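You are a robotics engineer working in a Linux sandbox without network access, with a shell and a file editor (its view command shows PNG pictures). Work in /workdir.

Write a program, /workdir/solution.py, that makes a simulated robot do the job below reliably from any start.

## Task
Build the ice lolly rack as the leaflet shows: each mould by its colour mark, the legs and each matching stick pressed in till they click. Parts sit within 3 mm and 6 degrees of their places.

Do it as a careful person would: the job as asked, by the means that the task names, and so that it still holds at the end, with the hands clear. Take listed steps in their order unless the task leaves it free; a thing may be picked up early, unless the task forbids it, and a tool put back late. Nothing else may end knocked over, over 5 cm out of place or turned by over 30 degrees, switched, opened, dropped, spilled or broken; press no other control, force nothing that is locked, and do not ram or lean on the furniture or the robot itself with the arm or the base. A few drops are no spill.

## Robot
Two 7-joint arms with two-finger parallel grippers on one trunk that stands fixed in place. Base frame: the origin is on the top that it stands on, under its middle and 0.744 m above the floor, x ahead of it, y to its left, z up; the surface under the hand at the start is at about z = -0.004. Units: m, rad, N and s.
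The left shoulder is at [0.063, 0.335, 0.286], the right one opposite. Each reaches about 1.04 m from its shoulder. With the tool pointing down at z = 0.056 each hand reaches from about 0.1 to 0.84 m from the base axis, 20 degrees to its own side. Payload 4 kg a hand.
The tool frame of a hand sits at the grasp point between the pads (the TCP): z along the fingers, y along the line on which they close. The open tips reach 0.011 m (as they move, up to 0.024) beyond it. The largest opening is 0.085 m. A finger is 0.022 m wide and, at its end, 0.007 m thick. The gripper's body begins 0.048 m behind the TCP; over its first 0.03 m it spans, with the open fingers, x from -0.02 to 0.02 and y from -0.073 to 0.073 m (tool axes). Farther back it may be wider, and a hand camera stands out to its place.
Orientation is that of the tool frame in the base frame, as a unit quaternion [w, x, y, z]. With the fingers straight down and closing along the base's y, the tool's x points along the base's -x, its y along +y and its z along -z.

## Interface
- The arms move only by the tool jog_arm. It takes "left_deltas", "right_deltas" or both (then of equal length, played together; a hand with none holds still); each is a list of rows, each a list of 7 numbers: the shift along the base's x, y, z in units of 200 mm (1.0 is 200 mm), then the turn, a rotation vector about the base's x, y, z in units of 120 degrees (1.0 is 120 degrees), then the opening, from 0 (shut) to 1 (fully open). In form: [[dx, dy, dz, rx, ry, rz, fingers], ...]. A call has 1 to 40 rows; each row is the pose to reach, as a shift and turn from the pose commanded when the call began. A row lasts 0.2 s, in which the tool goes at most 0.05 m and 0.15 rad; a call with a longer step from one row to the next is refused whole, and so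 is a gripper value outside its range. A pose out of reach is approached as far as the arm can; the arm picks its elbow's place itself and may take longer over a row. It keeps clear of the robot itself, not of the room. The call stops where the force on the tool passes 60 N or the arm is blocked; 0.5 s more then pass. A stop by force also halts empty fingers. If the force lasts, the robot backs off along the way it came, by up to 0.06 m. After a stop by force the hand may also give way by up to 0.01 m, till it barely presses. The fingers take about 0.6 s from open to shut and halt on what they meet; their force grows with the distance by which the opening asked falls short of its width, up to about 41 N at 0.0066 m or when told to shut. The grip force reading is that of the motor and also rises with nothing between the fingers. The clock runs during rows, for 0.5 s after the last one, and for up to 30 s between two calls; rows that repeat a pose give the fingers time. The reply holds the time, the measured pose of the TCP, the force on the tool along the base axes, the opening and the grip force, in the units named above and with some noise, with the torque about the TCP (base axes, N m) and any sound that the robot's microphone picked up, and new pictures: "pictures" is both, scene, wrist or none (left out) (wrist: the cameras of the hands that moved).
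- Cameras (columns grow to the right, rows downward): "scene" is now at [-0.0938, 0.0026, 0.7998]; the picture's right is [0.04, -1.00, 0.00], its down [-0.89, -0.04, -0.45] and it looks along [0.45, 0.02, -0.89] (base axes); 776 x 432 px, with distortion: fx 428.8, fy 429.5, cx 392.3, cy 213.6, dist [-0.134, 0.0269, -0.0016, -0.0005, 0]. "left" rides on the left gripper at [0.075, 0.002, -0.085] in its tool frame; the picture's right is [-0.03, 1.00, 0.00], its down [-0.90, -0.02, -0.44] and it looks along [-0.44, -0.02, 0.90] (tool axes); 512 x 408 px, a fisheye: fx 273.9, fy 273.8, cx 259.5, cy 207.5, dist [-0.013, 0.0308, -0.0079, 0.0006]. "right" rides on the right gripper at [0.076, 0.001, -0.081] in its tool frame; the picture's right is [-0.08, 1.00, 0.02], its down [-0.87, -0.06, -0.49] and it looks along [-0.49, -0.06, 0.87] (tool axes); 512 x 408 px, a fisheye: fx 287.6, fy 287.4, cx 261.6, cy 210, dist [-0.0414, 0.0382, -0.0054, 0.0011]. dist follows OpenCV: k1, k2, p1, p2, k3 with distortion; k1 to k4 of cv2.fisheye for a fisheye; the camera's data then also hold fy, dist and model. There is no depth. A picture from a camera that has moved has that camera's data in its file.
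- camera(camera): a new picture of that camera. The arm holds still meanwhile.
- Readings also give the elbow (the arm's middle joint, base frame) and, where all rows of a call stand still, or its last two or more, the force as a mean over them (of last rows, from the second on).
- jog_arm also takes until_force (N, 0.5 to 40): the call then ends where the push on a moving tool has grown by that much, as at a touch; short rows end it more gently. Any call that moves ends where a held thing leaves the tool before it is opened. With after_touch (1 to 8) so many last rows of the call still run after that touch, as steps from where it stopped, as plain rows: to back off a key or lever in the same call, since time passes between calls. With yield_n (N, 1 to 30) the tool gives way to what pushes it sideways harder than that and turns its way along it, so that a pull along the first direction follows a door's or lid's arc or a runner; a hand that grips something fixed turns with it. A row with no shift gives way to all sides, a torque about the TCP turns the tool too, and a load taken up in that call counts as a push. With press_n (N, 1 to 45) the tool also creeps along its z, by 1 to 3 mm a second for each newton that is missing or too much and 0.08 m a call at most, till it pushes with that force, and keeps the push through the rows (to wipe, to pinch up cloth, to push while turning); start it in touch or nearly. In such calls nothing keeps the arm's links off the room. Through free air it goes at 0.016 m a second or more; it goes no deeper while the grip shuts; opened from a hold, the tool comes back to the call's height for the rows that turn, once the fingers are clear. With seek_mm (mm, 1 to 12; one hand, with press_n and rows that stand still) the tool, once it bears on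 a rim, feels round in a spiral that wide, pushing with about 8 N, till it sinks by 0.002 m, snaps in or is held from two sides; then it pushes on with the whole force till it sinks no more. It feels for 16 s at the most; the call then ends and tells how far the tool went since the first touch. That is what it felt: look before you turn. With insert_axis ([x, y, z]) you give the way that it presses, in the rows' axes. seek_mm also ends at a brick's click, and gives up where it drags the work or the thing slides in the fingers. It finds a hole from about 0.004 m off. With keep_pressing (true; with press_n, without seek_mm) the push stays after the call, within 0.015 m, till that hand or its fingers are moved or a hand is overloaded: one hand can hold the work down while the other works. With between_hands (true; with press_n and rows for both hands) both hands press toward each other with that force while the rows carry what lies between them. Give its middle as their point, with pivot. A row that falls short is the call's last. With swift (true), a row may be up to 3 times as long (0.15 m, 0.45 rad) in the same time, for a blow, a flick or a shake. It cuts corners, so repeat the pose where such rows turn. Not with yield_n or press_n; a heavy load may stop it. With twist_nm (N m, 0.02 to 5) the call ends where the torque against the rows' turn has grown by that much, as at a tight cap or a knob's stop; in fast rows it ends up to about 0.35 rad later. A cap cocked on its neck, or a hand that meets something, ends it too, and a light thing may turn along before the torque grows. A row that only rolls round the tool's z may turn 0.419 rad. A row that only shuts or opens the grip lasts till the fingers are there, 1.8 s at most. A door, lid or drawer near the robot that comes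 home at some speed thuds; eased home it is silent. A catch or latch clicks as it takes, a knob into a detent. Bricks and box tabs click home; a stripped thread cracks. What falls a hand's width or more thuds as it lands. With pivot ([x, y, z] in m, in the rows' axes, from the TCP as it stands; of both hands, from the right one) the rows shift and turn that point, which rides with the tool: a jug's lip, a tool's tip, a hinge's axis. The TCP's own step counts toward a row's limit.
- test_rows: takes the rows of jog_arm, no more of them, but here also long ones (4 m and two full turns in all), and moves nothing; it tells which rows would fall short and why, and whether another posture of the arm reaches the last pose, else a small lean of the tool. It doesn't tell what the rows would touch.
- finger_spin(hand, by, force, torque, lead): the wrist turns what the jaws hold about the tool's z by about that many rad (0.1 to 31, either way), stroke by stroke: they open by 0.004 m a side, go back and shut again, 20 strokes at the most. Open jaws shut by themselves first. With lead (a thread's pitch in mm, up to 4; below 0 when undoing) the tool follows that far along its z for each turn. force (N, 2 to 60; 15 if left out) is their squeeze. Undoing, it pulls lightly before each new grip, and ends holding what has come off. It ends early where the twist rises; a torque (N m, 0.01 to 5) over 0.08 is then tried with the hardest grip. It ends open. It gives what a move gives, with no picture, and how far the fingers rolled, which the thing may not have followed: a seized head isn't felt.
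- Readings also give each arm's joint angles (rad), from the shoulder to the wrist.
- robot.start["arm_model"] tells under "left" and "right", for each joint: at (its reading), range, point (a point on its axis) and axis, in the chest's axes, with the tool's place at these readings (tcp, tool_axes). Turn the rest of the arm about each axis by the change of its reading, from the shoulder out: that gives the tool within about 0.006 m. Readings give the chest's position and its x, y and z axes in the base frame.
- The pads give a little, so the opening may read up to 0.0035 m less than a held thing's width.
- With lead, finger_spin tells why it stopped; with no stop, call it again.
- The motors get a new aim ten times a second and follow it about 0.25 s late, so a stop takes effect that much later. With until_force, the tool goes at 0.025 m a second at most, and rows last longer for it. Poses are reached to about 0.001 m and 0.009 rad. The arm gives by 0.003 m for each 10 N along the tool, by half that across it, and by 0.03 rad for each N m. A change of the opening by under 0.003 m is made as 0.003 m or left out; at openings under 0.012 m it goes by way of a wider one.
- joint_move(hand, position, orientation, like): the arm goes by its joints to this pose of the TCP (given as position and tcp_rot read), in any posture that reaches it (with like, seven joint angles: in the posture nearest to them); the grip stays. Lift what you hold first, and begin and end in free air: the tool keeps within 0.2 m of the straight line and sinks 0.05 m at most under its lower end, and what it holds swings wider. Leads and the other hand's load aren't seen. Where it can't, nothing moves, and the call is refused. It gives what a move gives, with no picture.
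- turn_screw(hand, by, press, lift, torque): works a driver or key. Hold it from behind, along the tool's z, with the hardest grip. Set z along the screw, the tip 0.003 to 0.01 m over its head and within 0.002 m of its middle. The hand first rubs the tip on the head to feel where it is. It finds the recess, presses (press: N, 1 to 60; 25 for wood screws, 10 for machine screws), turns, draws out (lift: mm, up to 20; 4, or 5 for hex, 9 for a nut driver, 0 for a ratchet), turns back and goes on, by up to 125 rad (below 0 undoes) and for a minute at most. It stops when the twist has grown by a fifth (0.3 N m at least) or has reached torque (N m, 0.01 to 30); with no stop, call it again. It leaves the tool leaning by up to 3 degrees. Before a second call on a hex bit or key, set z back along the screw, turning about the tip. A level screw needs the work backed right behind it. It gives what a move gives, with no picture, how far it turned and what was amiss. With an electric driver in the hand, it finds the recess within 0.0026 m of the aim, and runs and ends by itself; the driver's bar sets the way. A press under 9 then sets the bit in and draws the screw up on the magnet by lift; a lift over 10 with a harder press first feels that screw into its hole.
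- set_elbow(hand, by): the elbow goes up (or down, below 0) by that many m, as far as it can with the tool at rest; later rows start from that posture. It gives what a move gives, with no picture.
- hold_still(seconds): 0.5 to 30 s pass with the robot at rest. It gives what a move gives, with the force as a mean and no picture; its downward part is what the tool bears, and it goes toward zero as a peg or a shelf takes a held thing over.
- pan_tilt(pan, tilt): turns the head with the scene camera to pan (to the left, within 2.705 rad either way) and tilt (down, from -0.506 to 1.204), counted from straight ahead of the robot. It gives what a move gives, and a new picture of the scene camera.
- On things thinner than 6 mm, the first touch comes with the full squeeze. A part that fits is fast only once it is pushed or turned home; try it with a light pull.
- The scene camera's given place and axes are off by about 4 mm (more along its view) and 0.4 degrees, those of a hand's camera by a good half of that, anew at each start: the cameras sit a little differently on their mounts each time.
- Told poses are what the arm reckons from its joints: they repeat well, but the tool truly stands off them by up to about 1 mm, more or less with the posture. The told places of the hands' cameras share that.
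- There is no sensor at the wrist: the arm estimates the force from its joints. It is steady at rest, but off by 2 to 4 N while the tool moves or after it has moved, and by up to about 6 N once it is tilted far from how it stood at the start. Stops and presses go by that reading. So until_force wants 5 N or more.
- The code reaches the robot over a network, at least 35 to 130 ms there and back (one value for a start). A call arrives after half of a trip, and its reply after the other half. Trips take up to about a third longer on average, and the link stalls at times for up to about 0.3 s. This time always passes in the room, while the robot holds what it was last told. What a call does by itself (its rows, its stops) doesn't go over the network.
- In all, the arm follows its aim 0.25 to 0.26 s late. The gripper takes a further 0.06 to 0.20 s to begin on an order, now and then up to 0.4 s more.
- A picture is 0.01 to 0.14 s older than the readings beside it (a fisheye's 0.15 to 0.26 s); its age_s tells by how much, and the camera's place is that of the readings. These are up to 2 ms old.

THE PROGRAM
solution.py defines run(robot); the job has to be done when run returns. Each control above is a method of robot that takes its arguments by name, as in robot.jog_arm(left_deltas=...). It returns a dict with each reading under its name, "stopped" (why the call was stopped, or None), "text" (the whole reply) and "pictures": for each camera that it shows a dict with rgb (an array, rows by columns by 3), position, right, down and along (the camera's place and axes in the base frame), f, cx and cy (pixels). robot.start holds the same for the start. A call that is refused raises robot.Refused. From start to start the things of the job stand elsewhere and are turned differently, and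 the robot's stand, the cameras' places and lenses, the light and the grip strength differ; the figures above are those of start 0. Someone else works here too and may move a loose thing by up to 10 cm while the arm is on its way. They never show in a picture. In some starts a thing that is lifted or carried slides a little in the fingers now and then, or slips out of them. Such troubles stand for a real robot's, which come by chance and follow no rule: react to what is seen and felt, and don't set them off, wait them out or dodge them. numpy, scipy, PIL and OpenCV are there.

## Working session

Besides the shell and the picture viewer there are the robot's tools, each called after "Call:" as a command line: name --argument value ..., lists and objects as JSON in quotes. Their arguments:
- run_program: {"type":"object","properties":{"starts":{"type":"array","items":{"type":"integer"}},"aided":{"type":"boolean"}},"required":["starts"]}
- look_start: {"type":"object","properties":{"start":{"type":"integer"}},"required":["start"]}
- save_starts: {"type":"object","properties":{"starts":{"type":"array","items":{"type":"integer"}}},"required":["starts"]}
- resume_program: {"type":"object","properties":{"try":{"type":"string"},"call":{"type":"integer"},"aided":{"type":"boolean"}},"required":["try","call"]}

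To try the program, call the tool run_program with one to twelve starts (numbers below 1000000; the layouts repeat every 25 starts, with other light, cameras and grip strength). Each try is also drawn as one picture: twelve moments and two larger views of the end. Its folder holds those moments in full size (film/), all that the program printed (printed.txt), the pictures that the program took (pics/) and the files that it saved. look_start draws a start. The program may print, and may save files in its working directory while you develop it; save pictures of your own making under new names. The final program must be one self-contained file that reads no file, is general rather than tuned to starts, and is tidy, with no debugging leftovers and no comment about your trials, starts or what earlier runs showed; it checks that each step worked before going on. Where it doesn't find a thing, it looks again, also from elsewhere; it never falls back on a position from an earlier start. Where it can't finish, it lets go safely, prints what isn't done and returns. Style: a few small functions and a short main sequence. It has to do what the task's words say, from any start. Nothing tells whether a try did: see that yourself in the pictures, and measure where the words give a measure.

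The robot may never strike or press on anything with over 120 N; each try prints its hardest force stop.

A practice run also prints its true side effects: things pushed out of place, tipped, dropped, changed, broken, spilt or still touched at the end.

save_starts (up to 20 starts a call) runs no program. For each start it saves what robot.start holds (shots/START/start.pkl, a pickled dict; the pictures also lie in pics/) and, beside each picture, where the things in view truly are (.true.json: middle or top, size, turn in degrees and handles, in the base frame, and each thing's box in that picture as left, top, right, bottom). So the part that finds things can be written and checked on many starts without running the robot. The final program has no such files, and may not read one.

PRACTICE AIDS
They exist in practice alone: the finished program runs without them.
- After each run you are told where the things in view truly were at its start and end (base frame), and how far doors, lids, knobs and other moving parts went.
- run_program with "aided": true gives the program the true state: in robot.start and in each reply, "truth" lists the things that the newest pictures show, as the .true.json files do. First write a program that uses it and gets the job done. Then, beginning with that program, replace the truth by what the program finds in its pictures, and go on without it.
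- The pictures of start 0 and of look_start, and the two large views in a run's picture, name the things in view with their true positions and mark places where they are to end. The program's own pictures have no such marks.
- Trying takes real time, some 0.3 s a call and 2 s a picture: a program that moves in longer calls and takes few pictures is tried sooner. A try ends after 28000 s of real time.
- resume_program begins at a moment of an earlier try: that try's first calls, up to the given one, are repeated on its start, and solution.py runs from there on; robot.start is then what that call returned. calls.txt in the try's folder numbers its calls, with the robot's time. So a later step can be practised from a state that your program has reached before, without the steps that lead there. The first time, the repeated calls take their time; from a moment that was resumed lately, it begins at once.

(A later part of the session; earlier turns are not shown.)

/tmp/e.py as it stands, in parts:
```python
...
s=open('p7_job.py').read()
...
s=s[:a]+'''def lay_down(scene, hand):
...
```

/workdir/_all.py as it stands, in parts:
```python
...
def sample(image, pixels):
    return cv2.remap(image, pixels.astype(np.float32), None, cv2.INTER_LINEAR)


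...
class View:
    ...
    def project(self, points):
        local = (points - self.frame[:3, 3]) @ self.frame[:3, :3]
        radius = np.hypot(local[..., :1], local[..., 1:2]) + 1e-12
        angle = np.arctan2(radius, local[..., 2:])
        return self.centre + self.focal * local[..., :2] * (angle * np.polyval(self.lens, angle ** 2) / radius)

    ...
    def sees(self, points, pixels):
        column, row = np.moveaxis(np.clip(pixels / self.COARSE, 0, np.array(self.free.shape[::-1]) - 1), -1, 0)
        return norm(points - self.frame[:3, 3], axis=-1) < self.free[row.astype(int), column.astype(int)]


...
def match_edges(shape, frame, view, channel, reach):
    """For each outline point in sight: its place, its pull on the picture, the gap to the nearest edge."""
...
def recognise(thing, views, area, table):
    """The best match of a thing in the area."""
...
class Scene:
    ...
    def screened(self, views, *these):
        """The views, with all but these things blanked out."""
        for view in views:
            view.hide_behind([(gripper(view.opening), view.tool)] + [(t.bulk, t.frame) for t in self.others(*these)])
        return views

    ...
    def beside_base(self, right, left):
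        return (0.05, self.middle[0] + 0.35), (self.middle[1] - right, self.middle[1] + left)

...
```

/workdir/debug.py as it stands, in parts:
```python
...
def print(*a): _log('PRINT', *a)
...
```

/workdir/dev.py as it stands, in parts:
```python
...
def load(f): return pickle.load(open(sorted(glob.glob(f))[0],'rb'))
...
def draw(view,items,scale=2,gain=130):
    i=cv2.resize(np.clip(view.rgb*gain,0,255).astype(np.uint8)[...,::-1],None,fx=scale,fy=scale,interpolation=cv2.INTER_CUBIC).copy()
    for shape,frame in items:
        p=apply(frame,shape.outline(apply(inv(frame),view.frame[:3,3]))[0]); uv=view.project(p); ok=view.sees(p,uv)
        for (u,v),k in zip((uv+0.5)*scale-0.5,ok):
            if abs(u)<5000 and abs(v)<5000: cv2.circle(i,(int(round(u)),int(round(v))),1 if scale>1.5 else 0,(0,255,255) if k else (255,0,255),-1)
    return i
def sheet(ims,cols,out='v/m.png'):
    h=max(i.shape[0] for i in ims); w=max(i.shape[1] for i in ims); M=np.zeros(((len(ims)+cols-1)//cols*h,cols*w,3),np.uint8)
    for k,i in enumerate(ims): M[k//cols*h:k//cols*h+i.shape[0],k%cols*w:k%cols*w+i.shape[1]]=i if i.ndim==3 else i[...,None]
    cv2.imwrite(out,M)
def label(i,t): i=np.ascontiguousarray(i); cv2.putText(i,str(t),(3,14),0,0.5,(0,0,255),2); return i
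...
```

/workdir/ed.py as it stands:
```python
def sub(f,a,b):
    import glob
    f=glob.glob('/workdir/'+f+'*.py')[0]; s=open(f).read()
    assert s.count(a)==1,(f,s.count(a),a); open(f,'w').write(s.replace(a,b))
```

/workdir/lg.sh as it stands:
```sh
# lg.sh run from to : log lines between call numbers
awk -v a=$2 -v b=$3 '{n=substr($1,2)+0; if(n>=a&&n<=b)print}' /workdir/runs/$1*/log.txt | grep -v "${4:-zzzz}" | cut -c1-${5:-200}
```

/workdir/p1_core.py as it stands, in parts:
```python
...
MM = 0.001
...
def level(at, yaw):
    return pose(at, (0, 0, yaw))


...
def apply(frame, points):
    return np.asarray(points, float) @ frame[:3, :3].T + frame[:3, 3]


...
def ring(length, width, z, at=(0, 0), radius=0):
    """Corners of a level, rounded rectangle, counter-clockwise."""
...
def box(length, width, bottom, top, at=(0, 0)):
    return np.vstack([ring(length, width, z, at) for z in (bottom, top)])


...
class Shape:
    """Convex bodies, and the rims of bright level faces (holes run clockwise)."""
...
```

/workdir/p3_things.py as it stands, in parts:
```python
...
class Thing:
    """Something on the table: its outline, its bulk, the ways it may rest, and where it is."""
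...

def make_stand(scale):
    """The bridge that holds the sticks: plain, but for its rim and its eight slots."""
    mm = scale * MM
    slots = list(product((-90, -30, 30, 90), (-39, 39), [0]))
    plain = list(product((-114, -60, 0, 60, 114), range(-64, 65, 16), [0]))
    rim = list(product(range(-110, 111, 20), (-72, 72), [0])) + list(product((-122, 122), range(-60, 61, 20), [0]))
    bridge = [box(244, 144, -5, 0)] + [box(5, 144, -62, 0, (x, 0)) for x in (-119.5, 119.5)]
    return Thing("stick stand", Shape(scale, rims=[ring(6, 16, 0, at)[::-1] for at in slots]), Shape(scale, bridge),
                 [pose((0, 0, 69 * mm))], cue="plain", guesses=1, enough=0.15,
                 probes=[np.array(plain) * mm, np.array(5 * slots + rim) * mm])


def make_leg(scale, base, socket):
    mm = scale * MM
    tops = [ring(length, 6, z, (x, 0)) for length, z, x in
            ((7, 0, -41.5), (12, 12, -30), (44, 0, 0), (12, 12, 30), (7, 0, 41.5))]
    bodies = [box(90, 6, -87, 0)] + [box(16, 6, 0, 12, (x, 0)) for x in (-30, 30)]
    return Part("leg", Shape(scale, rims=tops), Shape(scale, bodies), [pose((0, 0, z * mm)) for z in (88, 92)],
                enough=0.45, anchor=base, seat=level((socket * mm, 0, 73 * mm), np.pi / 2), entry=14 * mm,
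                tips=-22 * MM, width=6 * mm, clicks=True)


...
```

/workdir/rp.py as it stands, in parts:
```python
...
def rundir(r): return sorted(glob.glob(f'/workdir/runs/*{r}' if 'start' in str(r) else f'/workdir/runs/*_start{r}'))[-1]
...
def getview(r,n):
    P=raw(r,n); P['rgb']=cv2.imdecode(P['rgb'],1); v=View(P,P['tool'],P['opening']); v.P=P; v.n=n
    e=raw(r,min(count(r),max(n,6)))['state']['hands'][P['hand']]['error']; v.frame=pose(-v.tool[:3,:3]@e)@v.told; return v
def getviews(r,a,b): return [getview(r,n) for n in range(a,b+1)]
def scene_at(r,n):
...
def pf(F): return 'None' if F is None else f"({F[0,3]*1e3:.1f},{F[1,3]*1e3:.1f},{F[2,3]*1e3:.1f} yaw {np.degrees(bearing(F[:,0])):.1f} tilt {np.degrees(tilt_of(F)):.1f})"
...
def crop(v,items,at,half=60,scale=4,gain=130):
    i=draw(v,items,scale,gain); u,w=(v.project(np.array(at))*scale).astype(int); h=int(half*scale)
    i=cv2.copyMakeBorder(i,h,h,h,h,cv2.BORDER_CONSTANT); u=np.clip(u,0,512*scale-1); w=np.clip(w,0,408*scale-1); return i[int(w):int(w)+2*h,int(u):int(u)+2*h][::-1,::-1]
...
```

View /workdir/v/m.png

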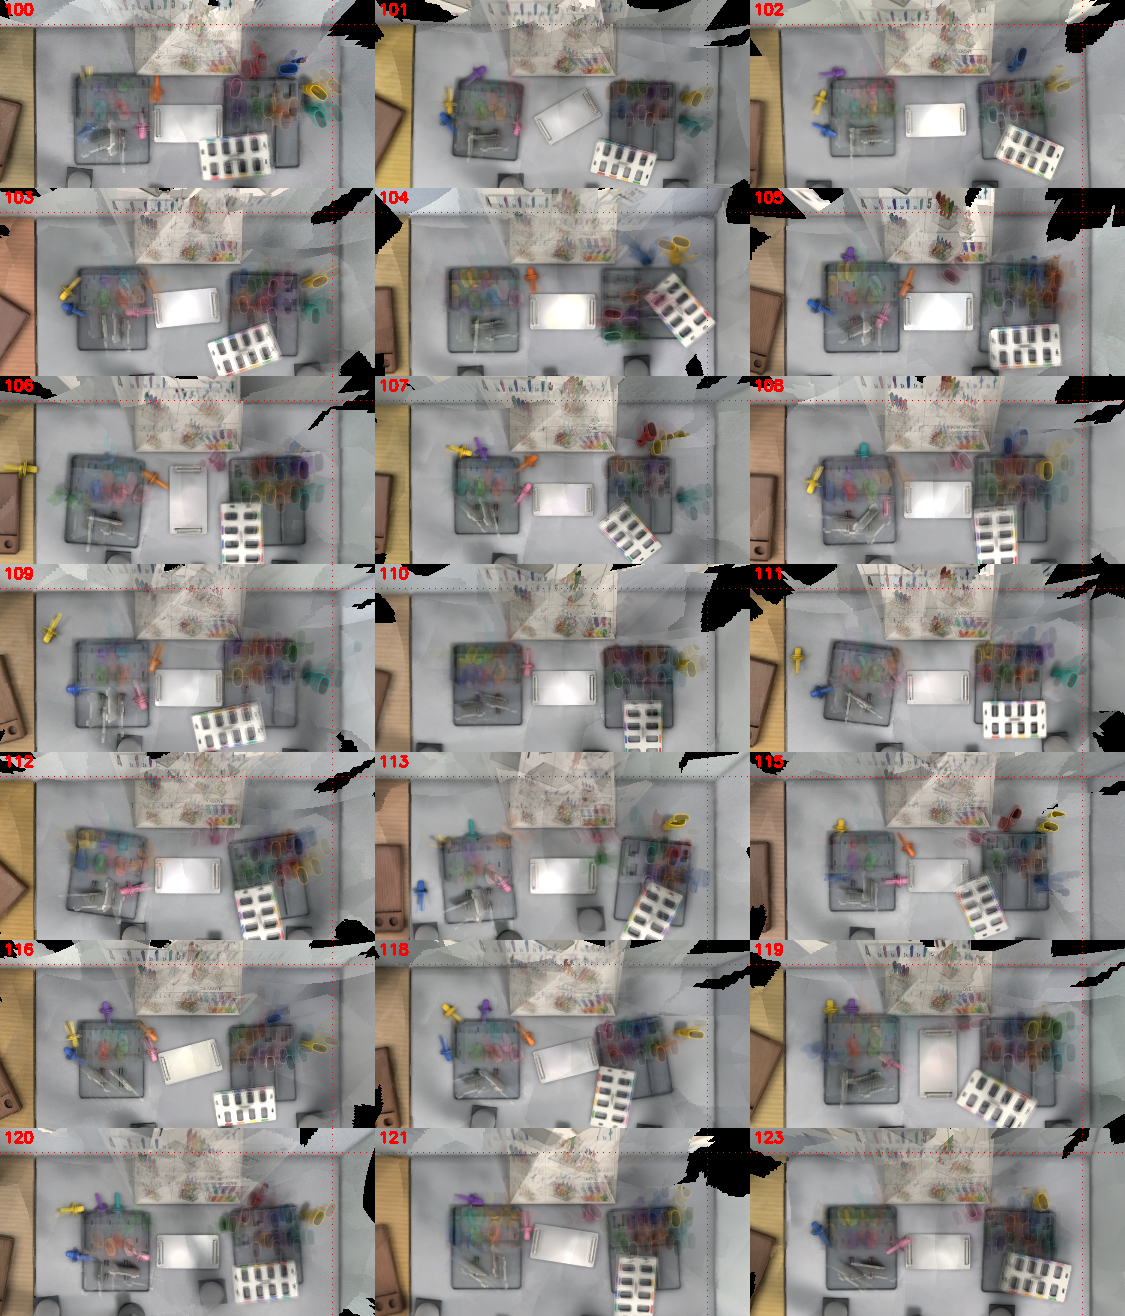

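```bash
cd /workdir
sh lg.sh 018_start104 338 358 'view\|set_elbow' 170; echo; sh lg.sh 018_start100 90 99 'view\|set_elbow' 170; echo; sh lg.sh 018_start100 618 716 'view\|set_elbow\|SHORT' 170; cat > t21.py <<'E'
from rp import *
ims=[]
for r in ('102','104'):
    sc=pickle.load(open(f'sv/{r}.pkl','rb')); vs=sc.screened(getviews(r,1,17)); s=sc.legs[0].width/.006; F=sc.stand.frame; F=F if F[0,1]>0 else F@level((0,0,0),np.pi)
    for z in (6,12,18):
        xs=np.arange(-170,170,1.); ys=np.arange(110,-270,-1.)
        pts=apply(F,np.stack(np.broadcast_arrays(xs,ys[:,None],z-69),-1)*s*MM); tot=0; cnt=1e-3
        for v in vs:
            px=v.project(pts); w=(v.sees(pts,px)/norm(pts-v.frame[:3,3],axis=-1)**2)[...,None]; tot=tot+w*sample(v.rgb,px); cnt=cnt+w
        im=np.clip(tot/cnt*200,0,255).astype(np.uint8)[...,::-1].copy(); im[10::50,20::50]=(0,0,255); im[11::50,20::50]=(0,0,255); ims.append(label(im,f'{r} z{z}'))
sheet(ims,3)
E
python t21.py
```

```text
[342 713]   recognise blue stick sup 0.31 seen 28 (370.3,229.8,67.8 yaw -41.2 tilt 0.3)  0.3s
[342 713]   grip blue stick left (370.5,229.8,103.7 yaw -41.2 tilt 179.7) w 10.6 cost 0.12 crowd 0.00 seat at [-0.  0. 12.] 0.0s
[347 725]    left {'until_force': 8} pos [0.3712, 0.2296, 0.1379] F [-0.1, 0.3, 1.2] open 0.0204 heard None TOUCH
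[347 725] PRINT something is in the way to the blue stick; trying again
[348 726] BUILD_IN blue stick
[348 726]   grip blue stick left (367.4,232.6,105.2 yaw -41.1 tilt 170.5) w 10.6 cost 0.29 crowd 0.00 seat at [-0.  0. 14.] 0.1s
[350 729]   fit inspect blue stick sup 0.00 seen 0 moved [0. 0. 0.] [0. 0. 0.] 

[90 228]   fit inspect orange stick sup 0.74 seen 139 moved [ 0.8 -2.4  0. ] [0.  0.  0.2] err [ 2.  -0.7  1.1] dyaw 33.0 truetilt 78 age 0
[90 228]   grip orange stick left (511.1,67.4,24.5 yaw -175.8 tilt 167.4) w 15.2 cost 1.01 crowd 2.18 pass at [  0.  -2. -50.] 0.8s
[94 235]    left {'until_force': 8} pos [0.5111, 0.0669, 0.025] F [0.6, -0.9, 2.5] open 0.0251 heard None None
[95 237]    SHORT left want (511.1,67.2,24.6 yaw -175.7 tilt 167.4) got (513.4,65.4,32.1 yaw -175.5 tilt 167.4) [0.515, 0.935, 0.11, 1.333, -0.232, 1.075, 2.754] ["left j
[95 237]   grasped orange stick 0.0049 expected 0.0152
[96 238]    left {'until_force': 10} pos [0.5108, 0.0669, 0.0346] F [1.5, -2.0, 1.6] open 0.0035 heard None None
[98 242] LAY_DOWN left

[620 1275]    left {'until_force': 8} pos [0.4966, 0.3487, 0.0475] F [-0.7, -1.5, -1.5] open 0.0332 heard None None
[621 1277]   grasped yellow stick 0.0149 expected 0.0235
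[622 1282]    left {'until_force': 10} pos [0.5733, 0.3589, 0.0582] F [-0.6, -2.0, -0.1] open 0.0149 heard None None
[626 1288] LAY_DOWN left
[628 1291]    left {} pos [0.593, 0.4542, 0.2821] F [1.1, -2.4, 0.5] open 0.0149 heard None the force on the tool passed its limit at 62 N (the readings are from after th
[628 1291] PRINT the left arm did not get where it should; trying again
[630 1293] BUILD_IN yellow stick
[630 1293] LAY_DOWN left
[632 1296]    left {} pos [0.5933, 0.4629, 0.0883] F [1.8, -0.1, 1.8] open 0.0149 heard None the force on the tool passed its limit at 75 N (the readings are from after t
[632 1296] PRINT the left arm did not get where it should; trying again
[634 1299] BUILD_IN yellow stick
[634 1299] LAY_DOWN left
[637 1305]    left {'until_force': 8} pos [0.5943, 0.4621, 0.0549] F [0.6, -2.2, 1.1] open 0.0149 heard None None
[655 1336]   recognise yellow stick sup 0.68 seen 158 (551.7,451.7,14.8 yaw -76.7 tilt 106.9) err [0.2 0.2 2.1] dyaw -0.7 truetilt 106 age 0 0.4s
[655 1336]   grip yellow stick left (576.4,457.5,38.1 yaw 13.2 tilt 167.4) w 15.0 cost 2.30 crowd 0.00 carry at [  0.  -9. -29.] 0.1s
[660 1347]   fit inspect yellow stick sup 0.80 seen 138 moved [-0.2  0.7 -0.1] [ 0.  -0.3  0.6] err [-0.   1.   2.1] dyaw -0.1 truetilt 106 age 0
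[660 1347]   grip yellow stick left (584.0,460.4,40.8 yaw 13.8 tilt 167.4) w 15.0 cost 2.22 crowd 0.08 carry at [  0.  -9. -38.] 0.1s
[666 1356]    left {'until_force': 8} pos [0.5836, 0.4605, 0.0405] F [1.1, -0.9, 1.0] open 0.0248 heard None None
[667 1358]   grasped yellow stick 0.0149 expected 0.015
[668 1359]    left {'until_force': 10} pos [0.5842, 0.4607, 0.0509] F [1.2, -1.0, -0.2] open 0.0149 heard None None
[672 1365] LAY_DOWN left
[677 1376]    left {'until_force': 8} pos [0.5483, 0.4777, 0.0441] F [-0.5, 0.1, -0.2] open 0.0149 heard None None
[697 1413]   recognise yellow stick sup 0.73 seen 157 (558.5,445.2,15.1 yaw 17.4 tilt 107.4) err [-0.7  0.4  2.5] dyaw -0.6 truetilt 106 age 0 0.4s
[697 1413]   grip yellow stick left (546.9,482.1,41.9 yaw -72.6 tilt 180.0) w 15.0 cost 0.16 crowd 0.00 pass at [  0.  -9. -38.] 0.1s
[702 1425]   fit inspect yellow stick sup 0.75 seen 156 moved [1.6 0.4 0. ] [0.  0.1 0.9] err [0.8 0.7 2.5] dyaw 0.3 truetilt 106 age 0
[702 1425]   grip yellow stick left (548.0,482.3,41.9 yaw -71.7 tilt 180.0) w 15.0 cost 0.15 crowd 0.00 pass at [  0.  -9. -38.] 0.1s
[708 1434]    left {'until_force': 8} pos [0.5479, 0.4828, 0.0418] F [-0.4, 0.4, 2.3] open 0.0248 heard None None
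[709 1435]   grasped yellow stick 0.0149 expected 0.015
[710 1436]    left {'until_force': 10} pos [0.5483, 0.4823, 0.0515] F [0.8, 0.1, 0.2] open 0.0149 heard None None
[714 1442] HAND_OVER
```

View /workdir/v/m.png

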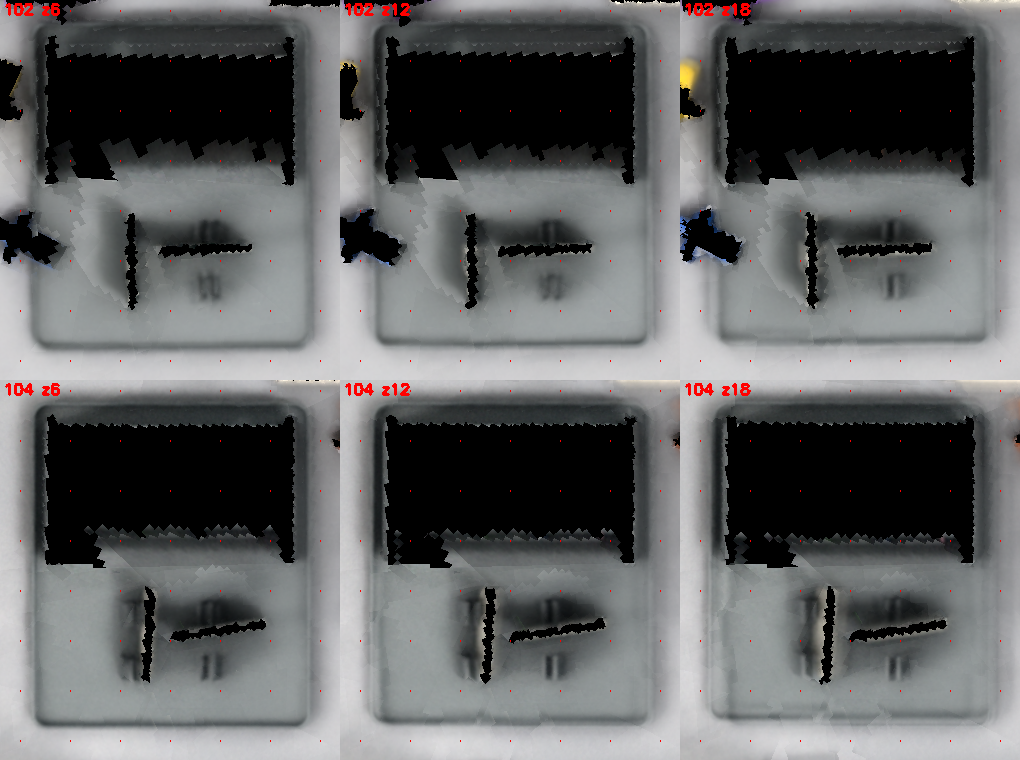

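```bash
cd /workdir && grep 'recognise.*stick' runs/018_start104/log.txt | cut -c1-150; sh lg.sh 018_start104 320 372 'set_elbow' 150 | grep -v 'right\b.*view' | grep 'blue\|view' ; python - <<'E'
from rp import *
r='018_start104'; ims=[]
import re
ns=[int(m) for m in re.findall(r'view (\d+).*\n.*inspect blue stick',open(rundir(r)+'/log.txt').read())]; print(ns)
for n in ns[:2]:
    v=getview(r,n); sc=scene_at(r,n); t=sc.get('blue stick'); sc.screened([v],*sc.sticks)
    ims+=[crop(v,[(s.look,s.frame) for s in sc.sticks],t.frame[:3,3],130,2)]
sheet(ims,2)
E
```

```text
[52 113]   recognise stick stand sup 0.39 seen 144 (414.4,262.8,71.4 yaw 86.7 tilt 0.0)  0.5s
[52 113]   recognise teal stick sup 0.72 seen 29 (450.2,230.2,67.5 yaw -166.8 tilt 0.3) err [-0.9  1.3 -2.2] dyaw -2.8 truetilt 0 age 0 5.9s
[52 113]   recognise blue stick sup 0.58 seen 39 (372.7,233.7,68.4 yaw -160.7 tilt 1.1)  6.0s
[52 113]   recognise purple stick sup 0.42 seen 28 (378.3,354.1,68.4 yaw -15.8 tilt 0.5)  5.9s
[52 113]   recognise pink stick sup 0.55 seen 35 (368.9,174.0,68.2 yaw 178.2 tilt 0.3)  6.1s
[52 113]   recognise red stick sup 0.62 seen 24 (455.2,290.4,69.9 yaw 166.2 tilt 0.9) err [1.3 0.5 0.2] dyaw 6.2 truetilt 0 age 0 6.3s
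[52 113]   recognise orange stick sup 0.65 seen 149 (455.4,64.8,9.9 yaw 97.4 tilt 106.1) err [0.3 0.5 0.9] dyaw 0.4 truetilt 106 age 0 7.1s
[52 113]   recognise yellow stick sup 0.67 seen 41 (457.5,350.7,70.8 yaw -161.5 tilt 0.3) err [-0.5  0.6  1.2] dyaw 5.5 truetilt 0 age 0 6.5s
[52 113]   recognise green stick sup 0.68 seen 43 (376.5,295.0,69.7 yaw -160.1 tilt 1.2) err [1.6 0.2 0. ] dyaw 3.9 truetilt 0 age 0 6.4s
[312 651]   recognise teal stick sup 0.60 seen 30 (450.8,229.3,69.8 yaw 15.2 tilt 0.2) err [-0.2  0.3  0.1] dyaw -0.8 truetilt 0 age 0 0.4s
[342 713]   recognise blue stick sup 0.31 seen 28 (370.3,229.8,67.8 yaw -41.2 tilt 0.3)  0.3s
[360 750]   recognise blue stick sup 0.59 seen 29 (372.4,234.1,68.5 yaw -170.3 tilt 0.3)  0.3s
[389 810]   recognise purple stick sup 0.50 seen 28 (379.0,354.8,69.5 yaw -162.0 tilt 0.4)  0.4s
[419 872]   recognise pink stick sup 0.68 seen 31 (368.3,171.5,70.7 yaw -7.4 tilt 1.5)  0.4s
[449 935]   recognise red stick sup 0.42 seen 30 (453.5,292.2,67.4 yaw -176.0 tilt 0.9) err [-0.6  3.3 -2.2] dyaw 24.0 truetilt 0 age 0 0.3s
[511 1065]   recognise yellow stick sup 0.50 seen 29 (456.9,352.2,69.8 yaw -164.7 tilt 0.2) err [ 1.  -0.8  0.2] dyaw 2.3 truetilt 0 age 0 0.3s
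[541 1129]   recognise green stick sup 0.71 seen 29 (374.7,295.9,68.7 yaw -164.8 tilt 0.5) err [ 0.7  0.  -0.9] dyaw -0.8 truetilt 0 age 0 0.4s
[322 671]   view 56 left (353.6,28.1,245.1 yaw -3.7 tilt 179.7)
[330 686] BUILD_IN blue stick
[330 686]   grip blue stick left (372.1,234.1,104.2 yaw 19.3 tilt 178.9) w 10.6 cost 0.15 crowd 0.00 seat at [ 0. -0. 12.] 0.0s
[332 691]   view 57 left (371.9,234.5,208.7 yaw 19.2 tilt 178.9)
[332 691]   fit inspect blue stick sup 0.00 seen 0 moved [0. 0. 0.] [0. 0. 0.] 
[336 700]   view 58 left (338.0,184.6,208.6 yaw -124.8 tilt 179.8)
[339 706]   view 59 left (432.0,223.3,208.2 yaw -10.0 tilt 179.8)
[342 713]   view 60 left (358.3,291.5,208.5 yaw 104.5 tilt 179.7)
[342 713]   recognise blue stick sup 0.31 seen 28 (370.3,229.8,67.8 yaw -41.2 tilt 0.3)  0.3s
[342 713]   grip blue stick left (370.5,229.8,103.7 yaw -41.2 tilt 179.7) w 10.6 cost 0.12 crowd 0.00 seat at [-0.  0. 12.] 0.0s
[347 725] PRINT something is in the way to the blue stick; trying again
[348 726] BUILD_IN blue stick
[348 726]   grip blue stick left (367.4,232.6,105.2 yaw -41.1 tilt 170.5) w 10.6 cost 0.29 crowd 0.00 seat at [-0.  0. 14.] 0.1s
[350 729]   view 61 left (367.0,232.3,208.3 yaw -40.8 tilt 170.7)
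[350 729]   fit inspect blue stick sup 0.00 seen 0 moved [0. 0. 0.] [0. 0. 0.] 
[353 735]   view 62 left (330.4,185.6,208.3 yaw -131.9 tilt 179.7)
[356 742]   view 63 left (427.7,211.6,208.8 yaw -17.2 tilt 179.8)
[360 750]   view 64 left (362.5,289.9,208.5 yaw 97.4 tilt 179.9)
[360 750]   recognise blue stick sup 0.59 seen 29 (372.4,234.1,68.5 yaw -170.3 tilt 0.3)  0.3s
[360 750]   grip blue stick left (372.2,234.0,104.3 yaw 9.7 tilt 179.7) w 10.6 cost 0.13 crowd 0.00 seat at [ 0.  0. 12.] 0.0s
[365 762]   grasped blue stick 0.0108 expected 0.0106
[369 769]   view 65 left (349.3,-24.9,245.1 yaw -3.6 tilt 180.0)
[369 769]   fit line_up blue stick sup 0.30 seen 40 moved [-1.4  0.1  0.3] [-0. -0.  0.] 
[369 769]   fit line_up blue mould sup 0.72 seen 33 moved [-0.9 -0.2  0. ] [0.  0.  0.1] err [-1.2  0.7 -0.4] dyaw 0.4 truetilt 0 age 0
[57, 61]
```

View /workdir/v/m.png

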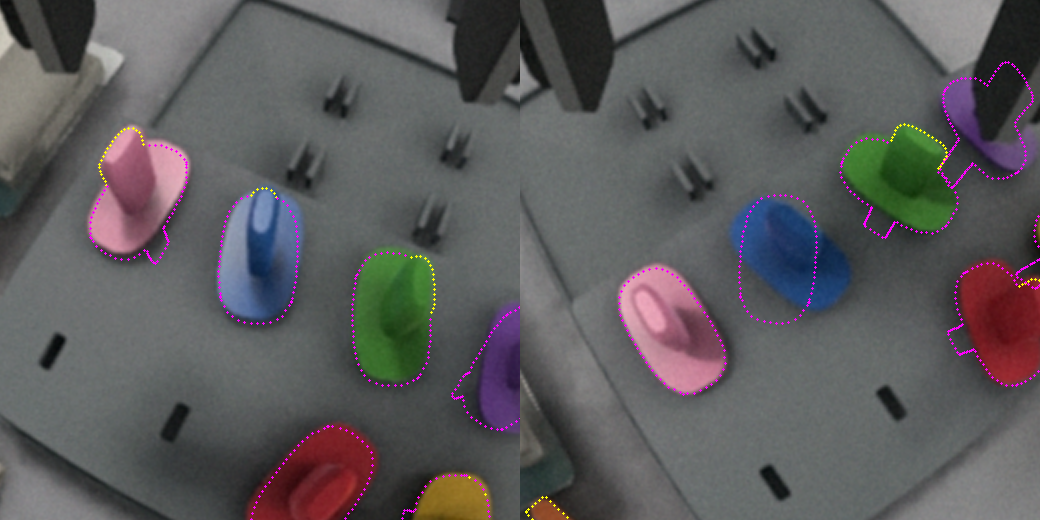

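```bash
cd /workdir && cat > /tmp/e.py <<'E'
from ed import sub
s=open('p3_things.py').read()
a=s.index('def make_stand'); b=s.index('def make_leg')
s=s[:a]+'''def make_stand(scale):
    """The tray with the bridge that holds the sticks; the bridge is plain but for its edge and its eight slots."""
    mm = scale * MM
    slots = list(product((-90, -30, 30, 90), (-39, 39), [0]))
    plain = list(product((-114, -60, 0, 60, 114), range(-64, 65, 16), [0]))
    edge = list(product(range(-110, 111, 20), (-72, 72), [0])) + list(product((-122, 122), range(-60, 61, 20), [0]))
    bridge = [box(244, 144, -5, 0)] + [box(5, 144, -62, 0, (x, 0)) for x in (-119.5, 119.5)]
    rim = [box(4, 320, -69, -58, (x, -77)) for x in (-133, 133)] + [box(270, 4, -69, -58, (0, y)) for y in (-235, 81)]
    tray = np.vstack([ring(270, 320, z, (0, -77), 12) for z in (-69, -58)])
    return Thing("stick stand", Shape(scale, bridge + [tray], [ring(6, 16, 0, at) for at in slots]),
                 Shape(scale, bridge + rim), [level((0, 0, 69 * mm), -np.pi / 2)], "dark", "plain", guesses=1, enough=0.15,
                 probes=[np.array(plain) * mm, np.array(5 * slots + edge) * mm])


'''+s[b:]
open('p3_things.py','w').write(s)
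E
PYTHONPATH=. python /tmp/e.py; cat > t22.py <<'E'
from rp import *
ims=[]
for r in sys.argv[1:]:
    sc=pickle.load(open(f'sv/{r}.pkl','rb')); sc.things=sc.things[:2]; vs=sc.screened(getviews(r,1,17)); s=sc.legs[0].width/.006
    st=make_stand(s); m=recognise(st,vs,sc.beside_base(-.15,.55),sc.table); print(r,'%.2f'%m.support,pf(m.frame),'z/s %.1f'%((m.frame[2,3]-sc.table)/s*1e3),'old',pf(sc.stand.frame))
    # residuals per side
    out=[]
    E=[np.concatenate(x) for x in zip(*[match_edges(st.look,m.frame,v,'dark',6) for v in vs])]; P=apply(inv(m.frame),E[0])/s*1e3; g=E[2]/norm(E[1],axis=1)*1e3; ok=E[2]<100
    for nm,sel in dict(L=P[:,0]<-130,R=P[:,0]>130,B=P[:,1]>80,F=P[:,1]<-230).items():
        out+=[f"{nm}{z}:{np.median(g[q]):.1f}({q.sum()})" for z in (-69,-58) for q in [sel&ok&(abs(P[:,2]-z)<1)] if q.any()]
    for nm,sel in dict(bx=(abs(P[:,0])>120)&(P[:,2]>-1),by=(abs(P[:,1])>70)&(P[:,2]>-1),slot=(abs(P[:,0])<100)&(abs(P[:,1])<60)).items(): out.append(f"{nm}:{np.median(g[sel&ok]):.1f}({(sel&ok).sum()})")
    print('   ',*out)
    ims.append(draw(vs[9],[(st.look,m.frame)],1.2)[::-1,::-1])
sheet(ims[:4],2)
E
python t22.py 100 101 103 104 102 105
```

```text
100 0.44 (404.3,237.4,72.3 yaw -82.8 tilt 0.0) z/s 70.1 old (402.9,238.0,70.6 yaw -82.7 tilt 0.0)
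    L-69:3.8(227) L-58:2.1(292) R-69:2.8(625) R-58:1.2(311) B-69:1.7(178) B-58:4.1(271) F-69:4.2(6) F-58:0.6(587) bx:nan(0) by:3.1(191) slot:0.0(1043)
101 0.50 (400.8,425.1,63.3 yaw -93.2 tilt 0.0) z/s 70.7 old (400.5,425.6,62.4 yaw 86.6 tilt 0.0)
    L-69:0.3(169) L-58:4.5(90) R-69:2.8(683) R-58:0.6(127) B-69:3.8(211) B-58:4.2(98) F-69:3.1(8) F-58:0.7(576) bx:1.1(328) by:2.0(102) slot:-0.3(615)
103 0.54 (465.9,425.4,67.3 yaw -94.0 tilt 0.0) z/s 72.5 old (462.7,426.1,65.3 yaw 86.0 tilt 0.0)
    L-69:-0.1(173) L-58:2.2(199) R-69:0.9(607) R-58:-1.1(205) B-69:-1.6(121) B-58:0.4(156) F-69:1.4(15) F-58:0.3(600) bx:nan(0) by:3.6(173) slot:0.2(640)
104 0.48 (415.6,262.8,65.4 yaw -93.0 tilt 0.0) z/s 71.0 old (414.4,262.6,70.8 yaw 86.7 tilt 0.0)
    L-69:1.1(215) L-58:1.4(272) R-69:3.4(713) R-58:1.3(268) B-69:0.4(178) B-58:1.9(142) F-69:0.9(15) F-58:0.7(594) bx:2.5(240) by:0.6(244) slot:-0.3(885)
102 0.49 (438.8,157.9,57.6 yaw -89.2 tilt 0.0) z/s 70.9 old (438.1,158.4,57.6 yaw -89.7 tilt 0.0)
    L-69:-0.8(184) L-58:2.1(339) R-69:2.1(558) R-58:0.8(324) B-69:0.9(160) B-58:2.7(170) F-69:1.5(81) F-58:0.9(605) bx:0.4(10) by:1.6(252) slot:-0.1(844)
105 0.51 (460.2,139.1,67.0 yaw -93.2 tilt 0.0) z/s 71.6 old (458.1,140.0,64.8 yaw 87.0 tilt 0.0)
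    L-69:4.6(217) L-58:1.7(334) R-69:3.6(576) R-58:1.1(352) B-69:1.5(86) B-58:2.7(157) F-69:0.2(95) F-58:0.9(614) bx:0.8(22) by:1.0(384) slot:0.2(870)
numpy/_core/fromnumeric.py:3860: RuntimeWarning: Mean of empty slice.
  return _methods._mean(a, axis=axis, dtype=dtype,
numpy/_core/_methods.py:144: RuntimeWarning: invalid value encountered in scalar divide
  ret = ret.dtype.type(ret / rcount)
```

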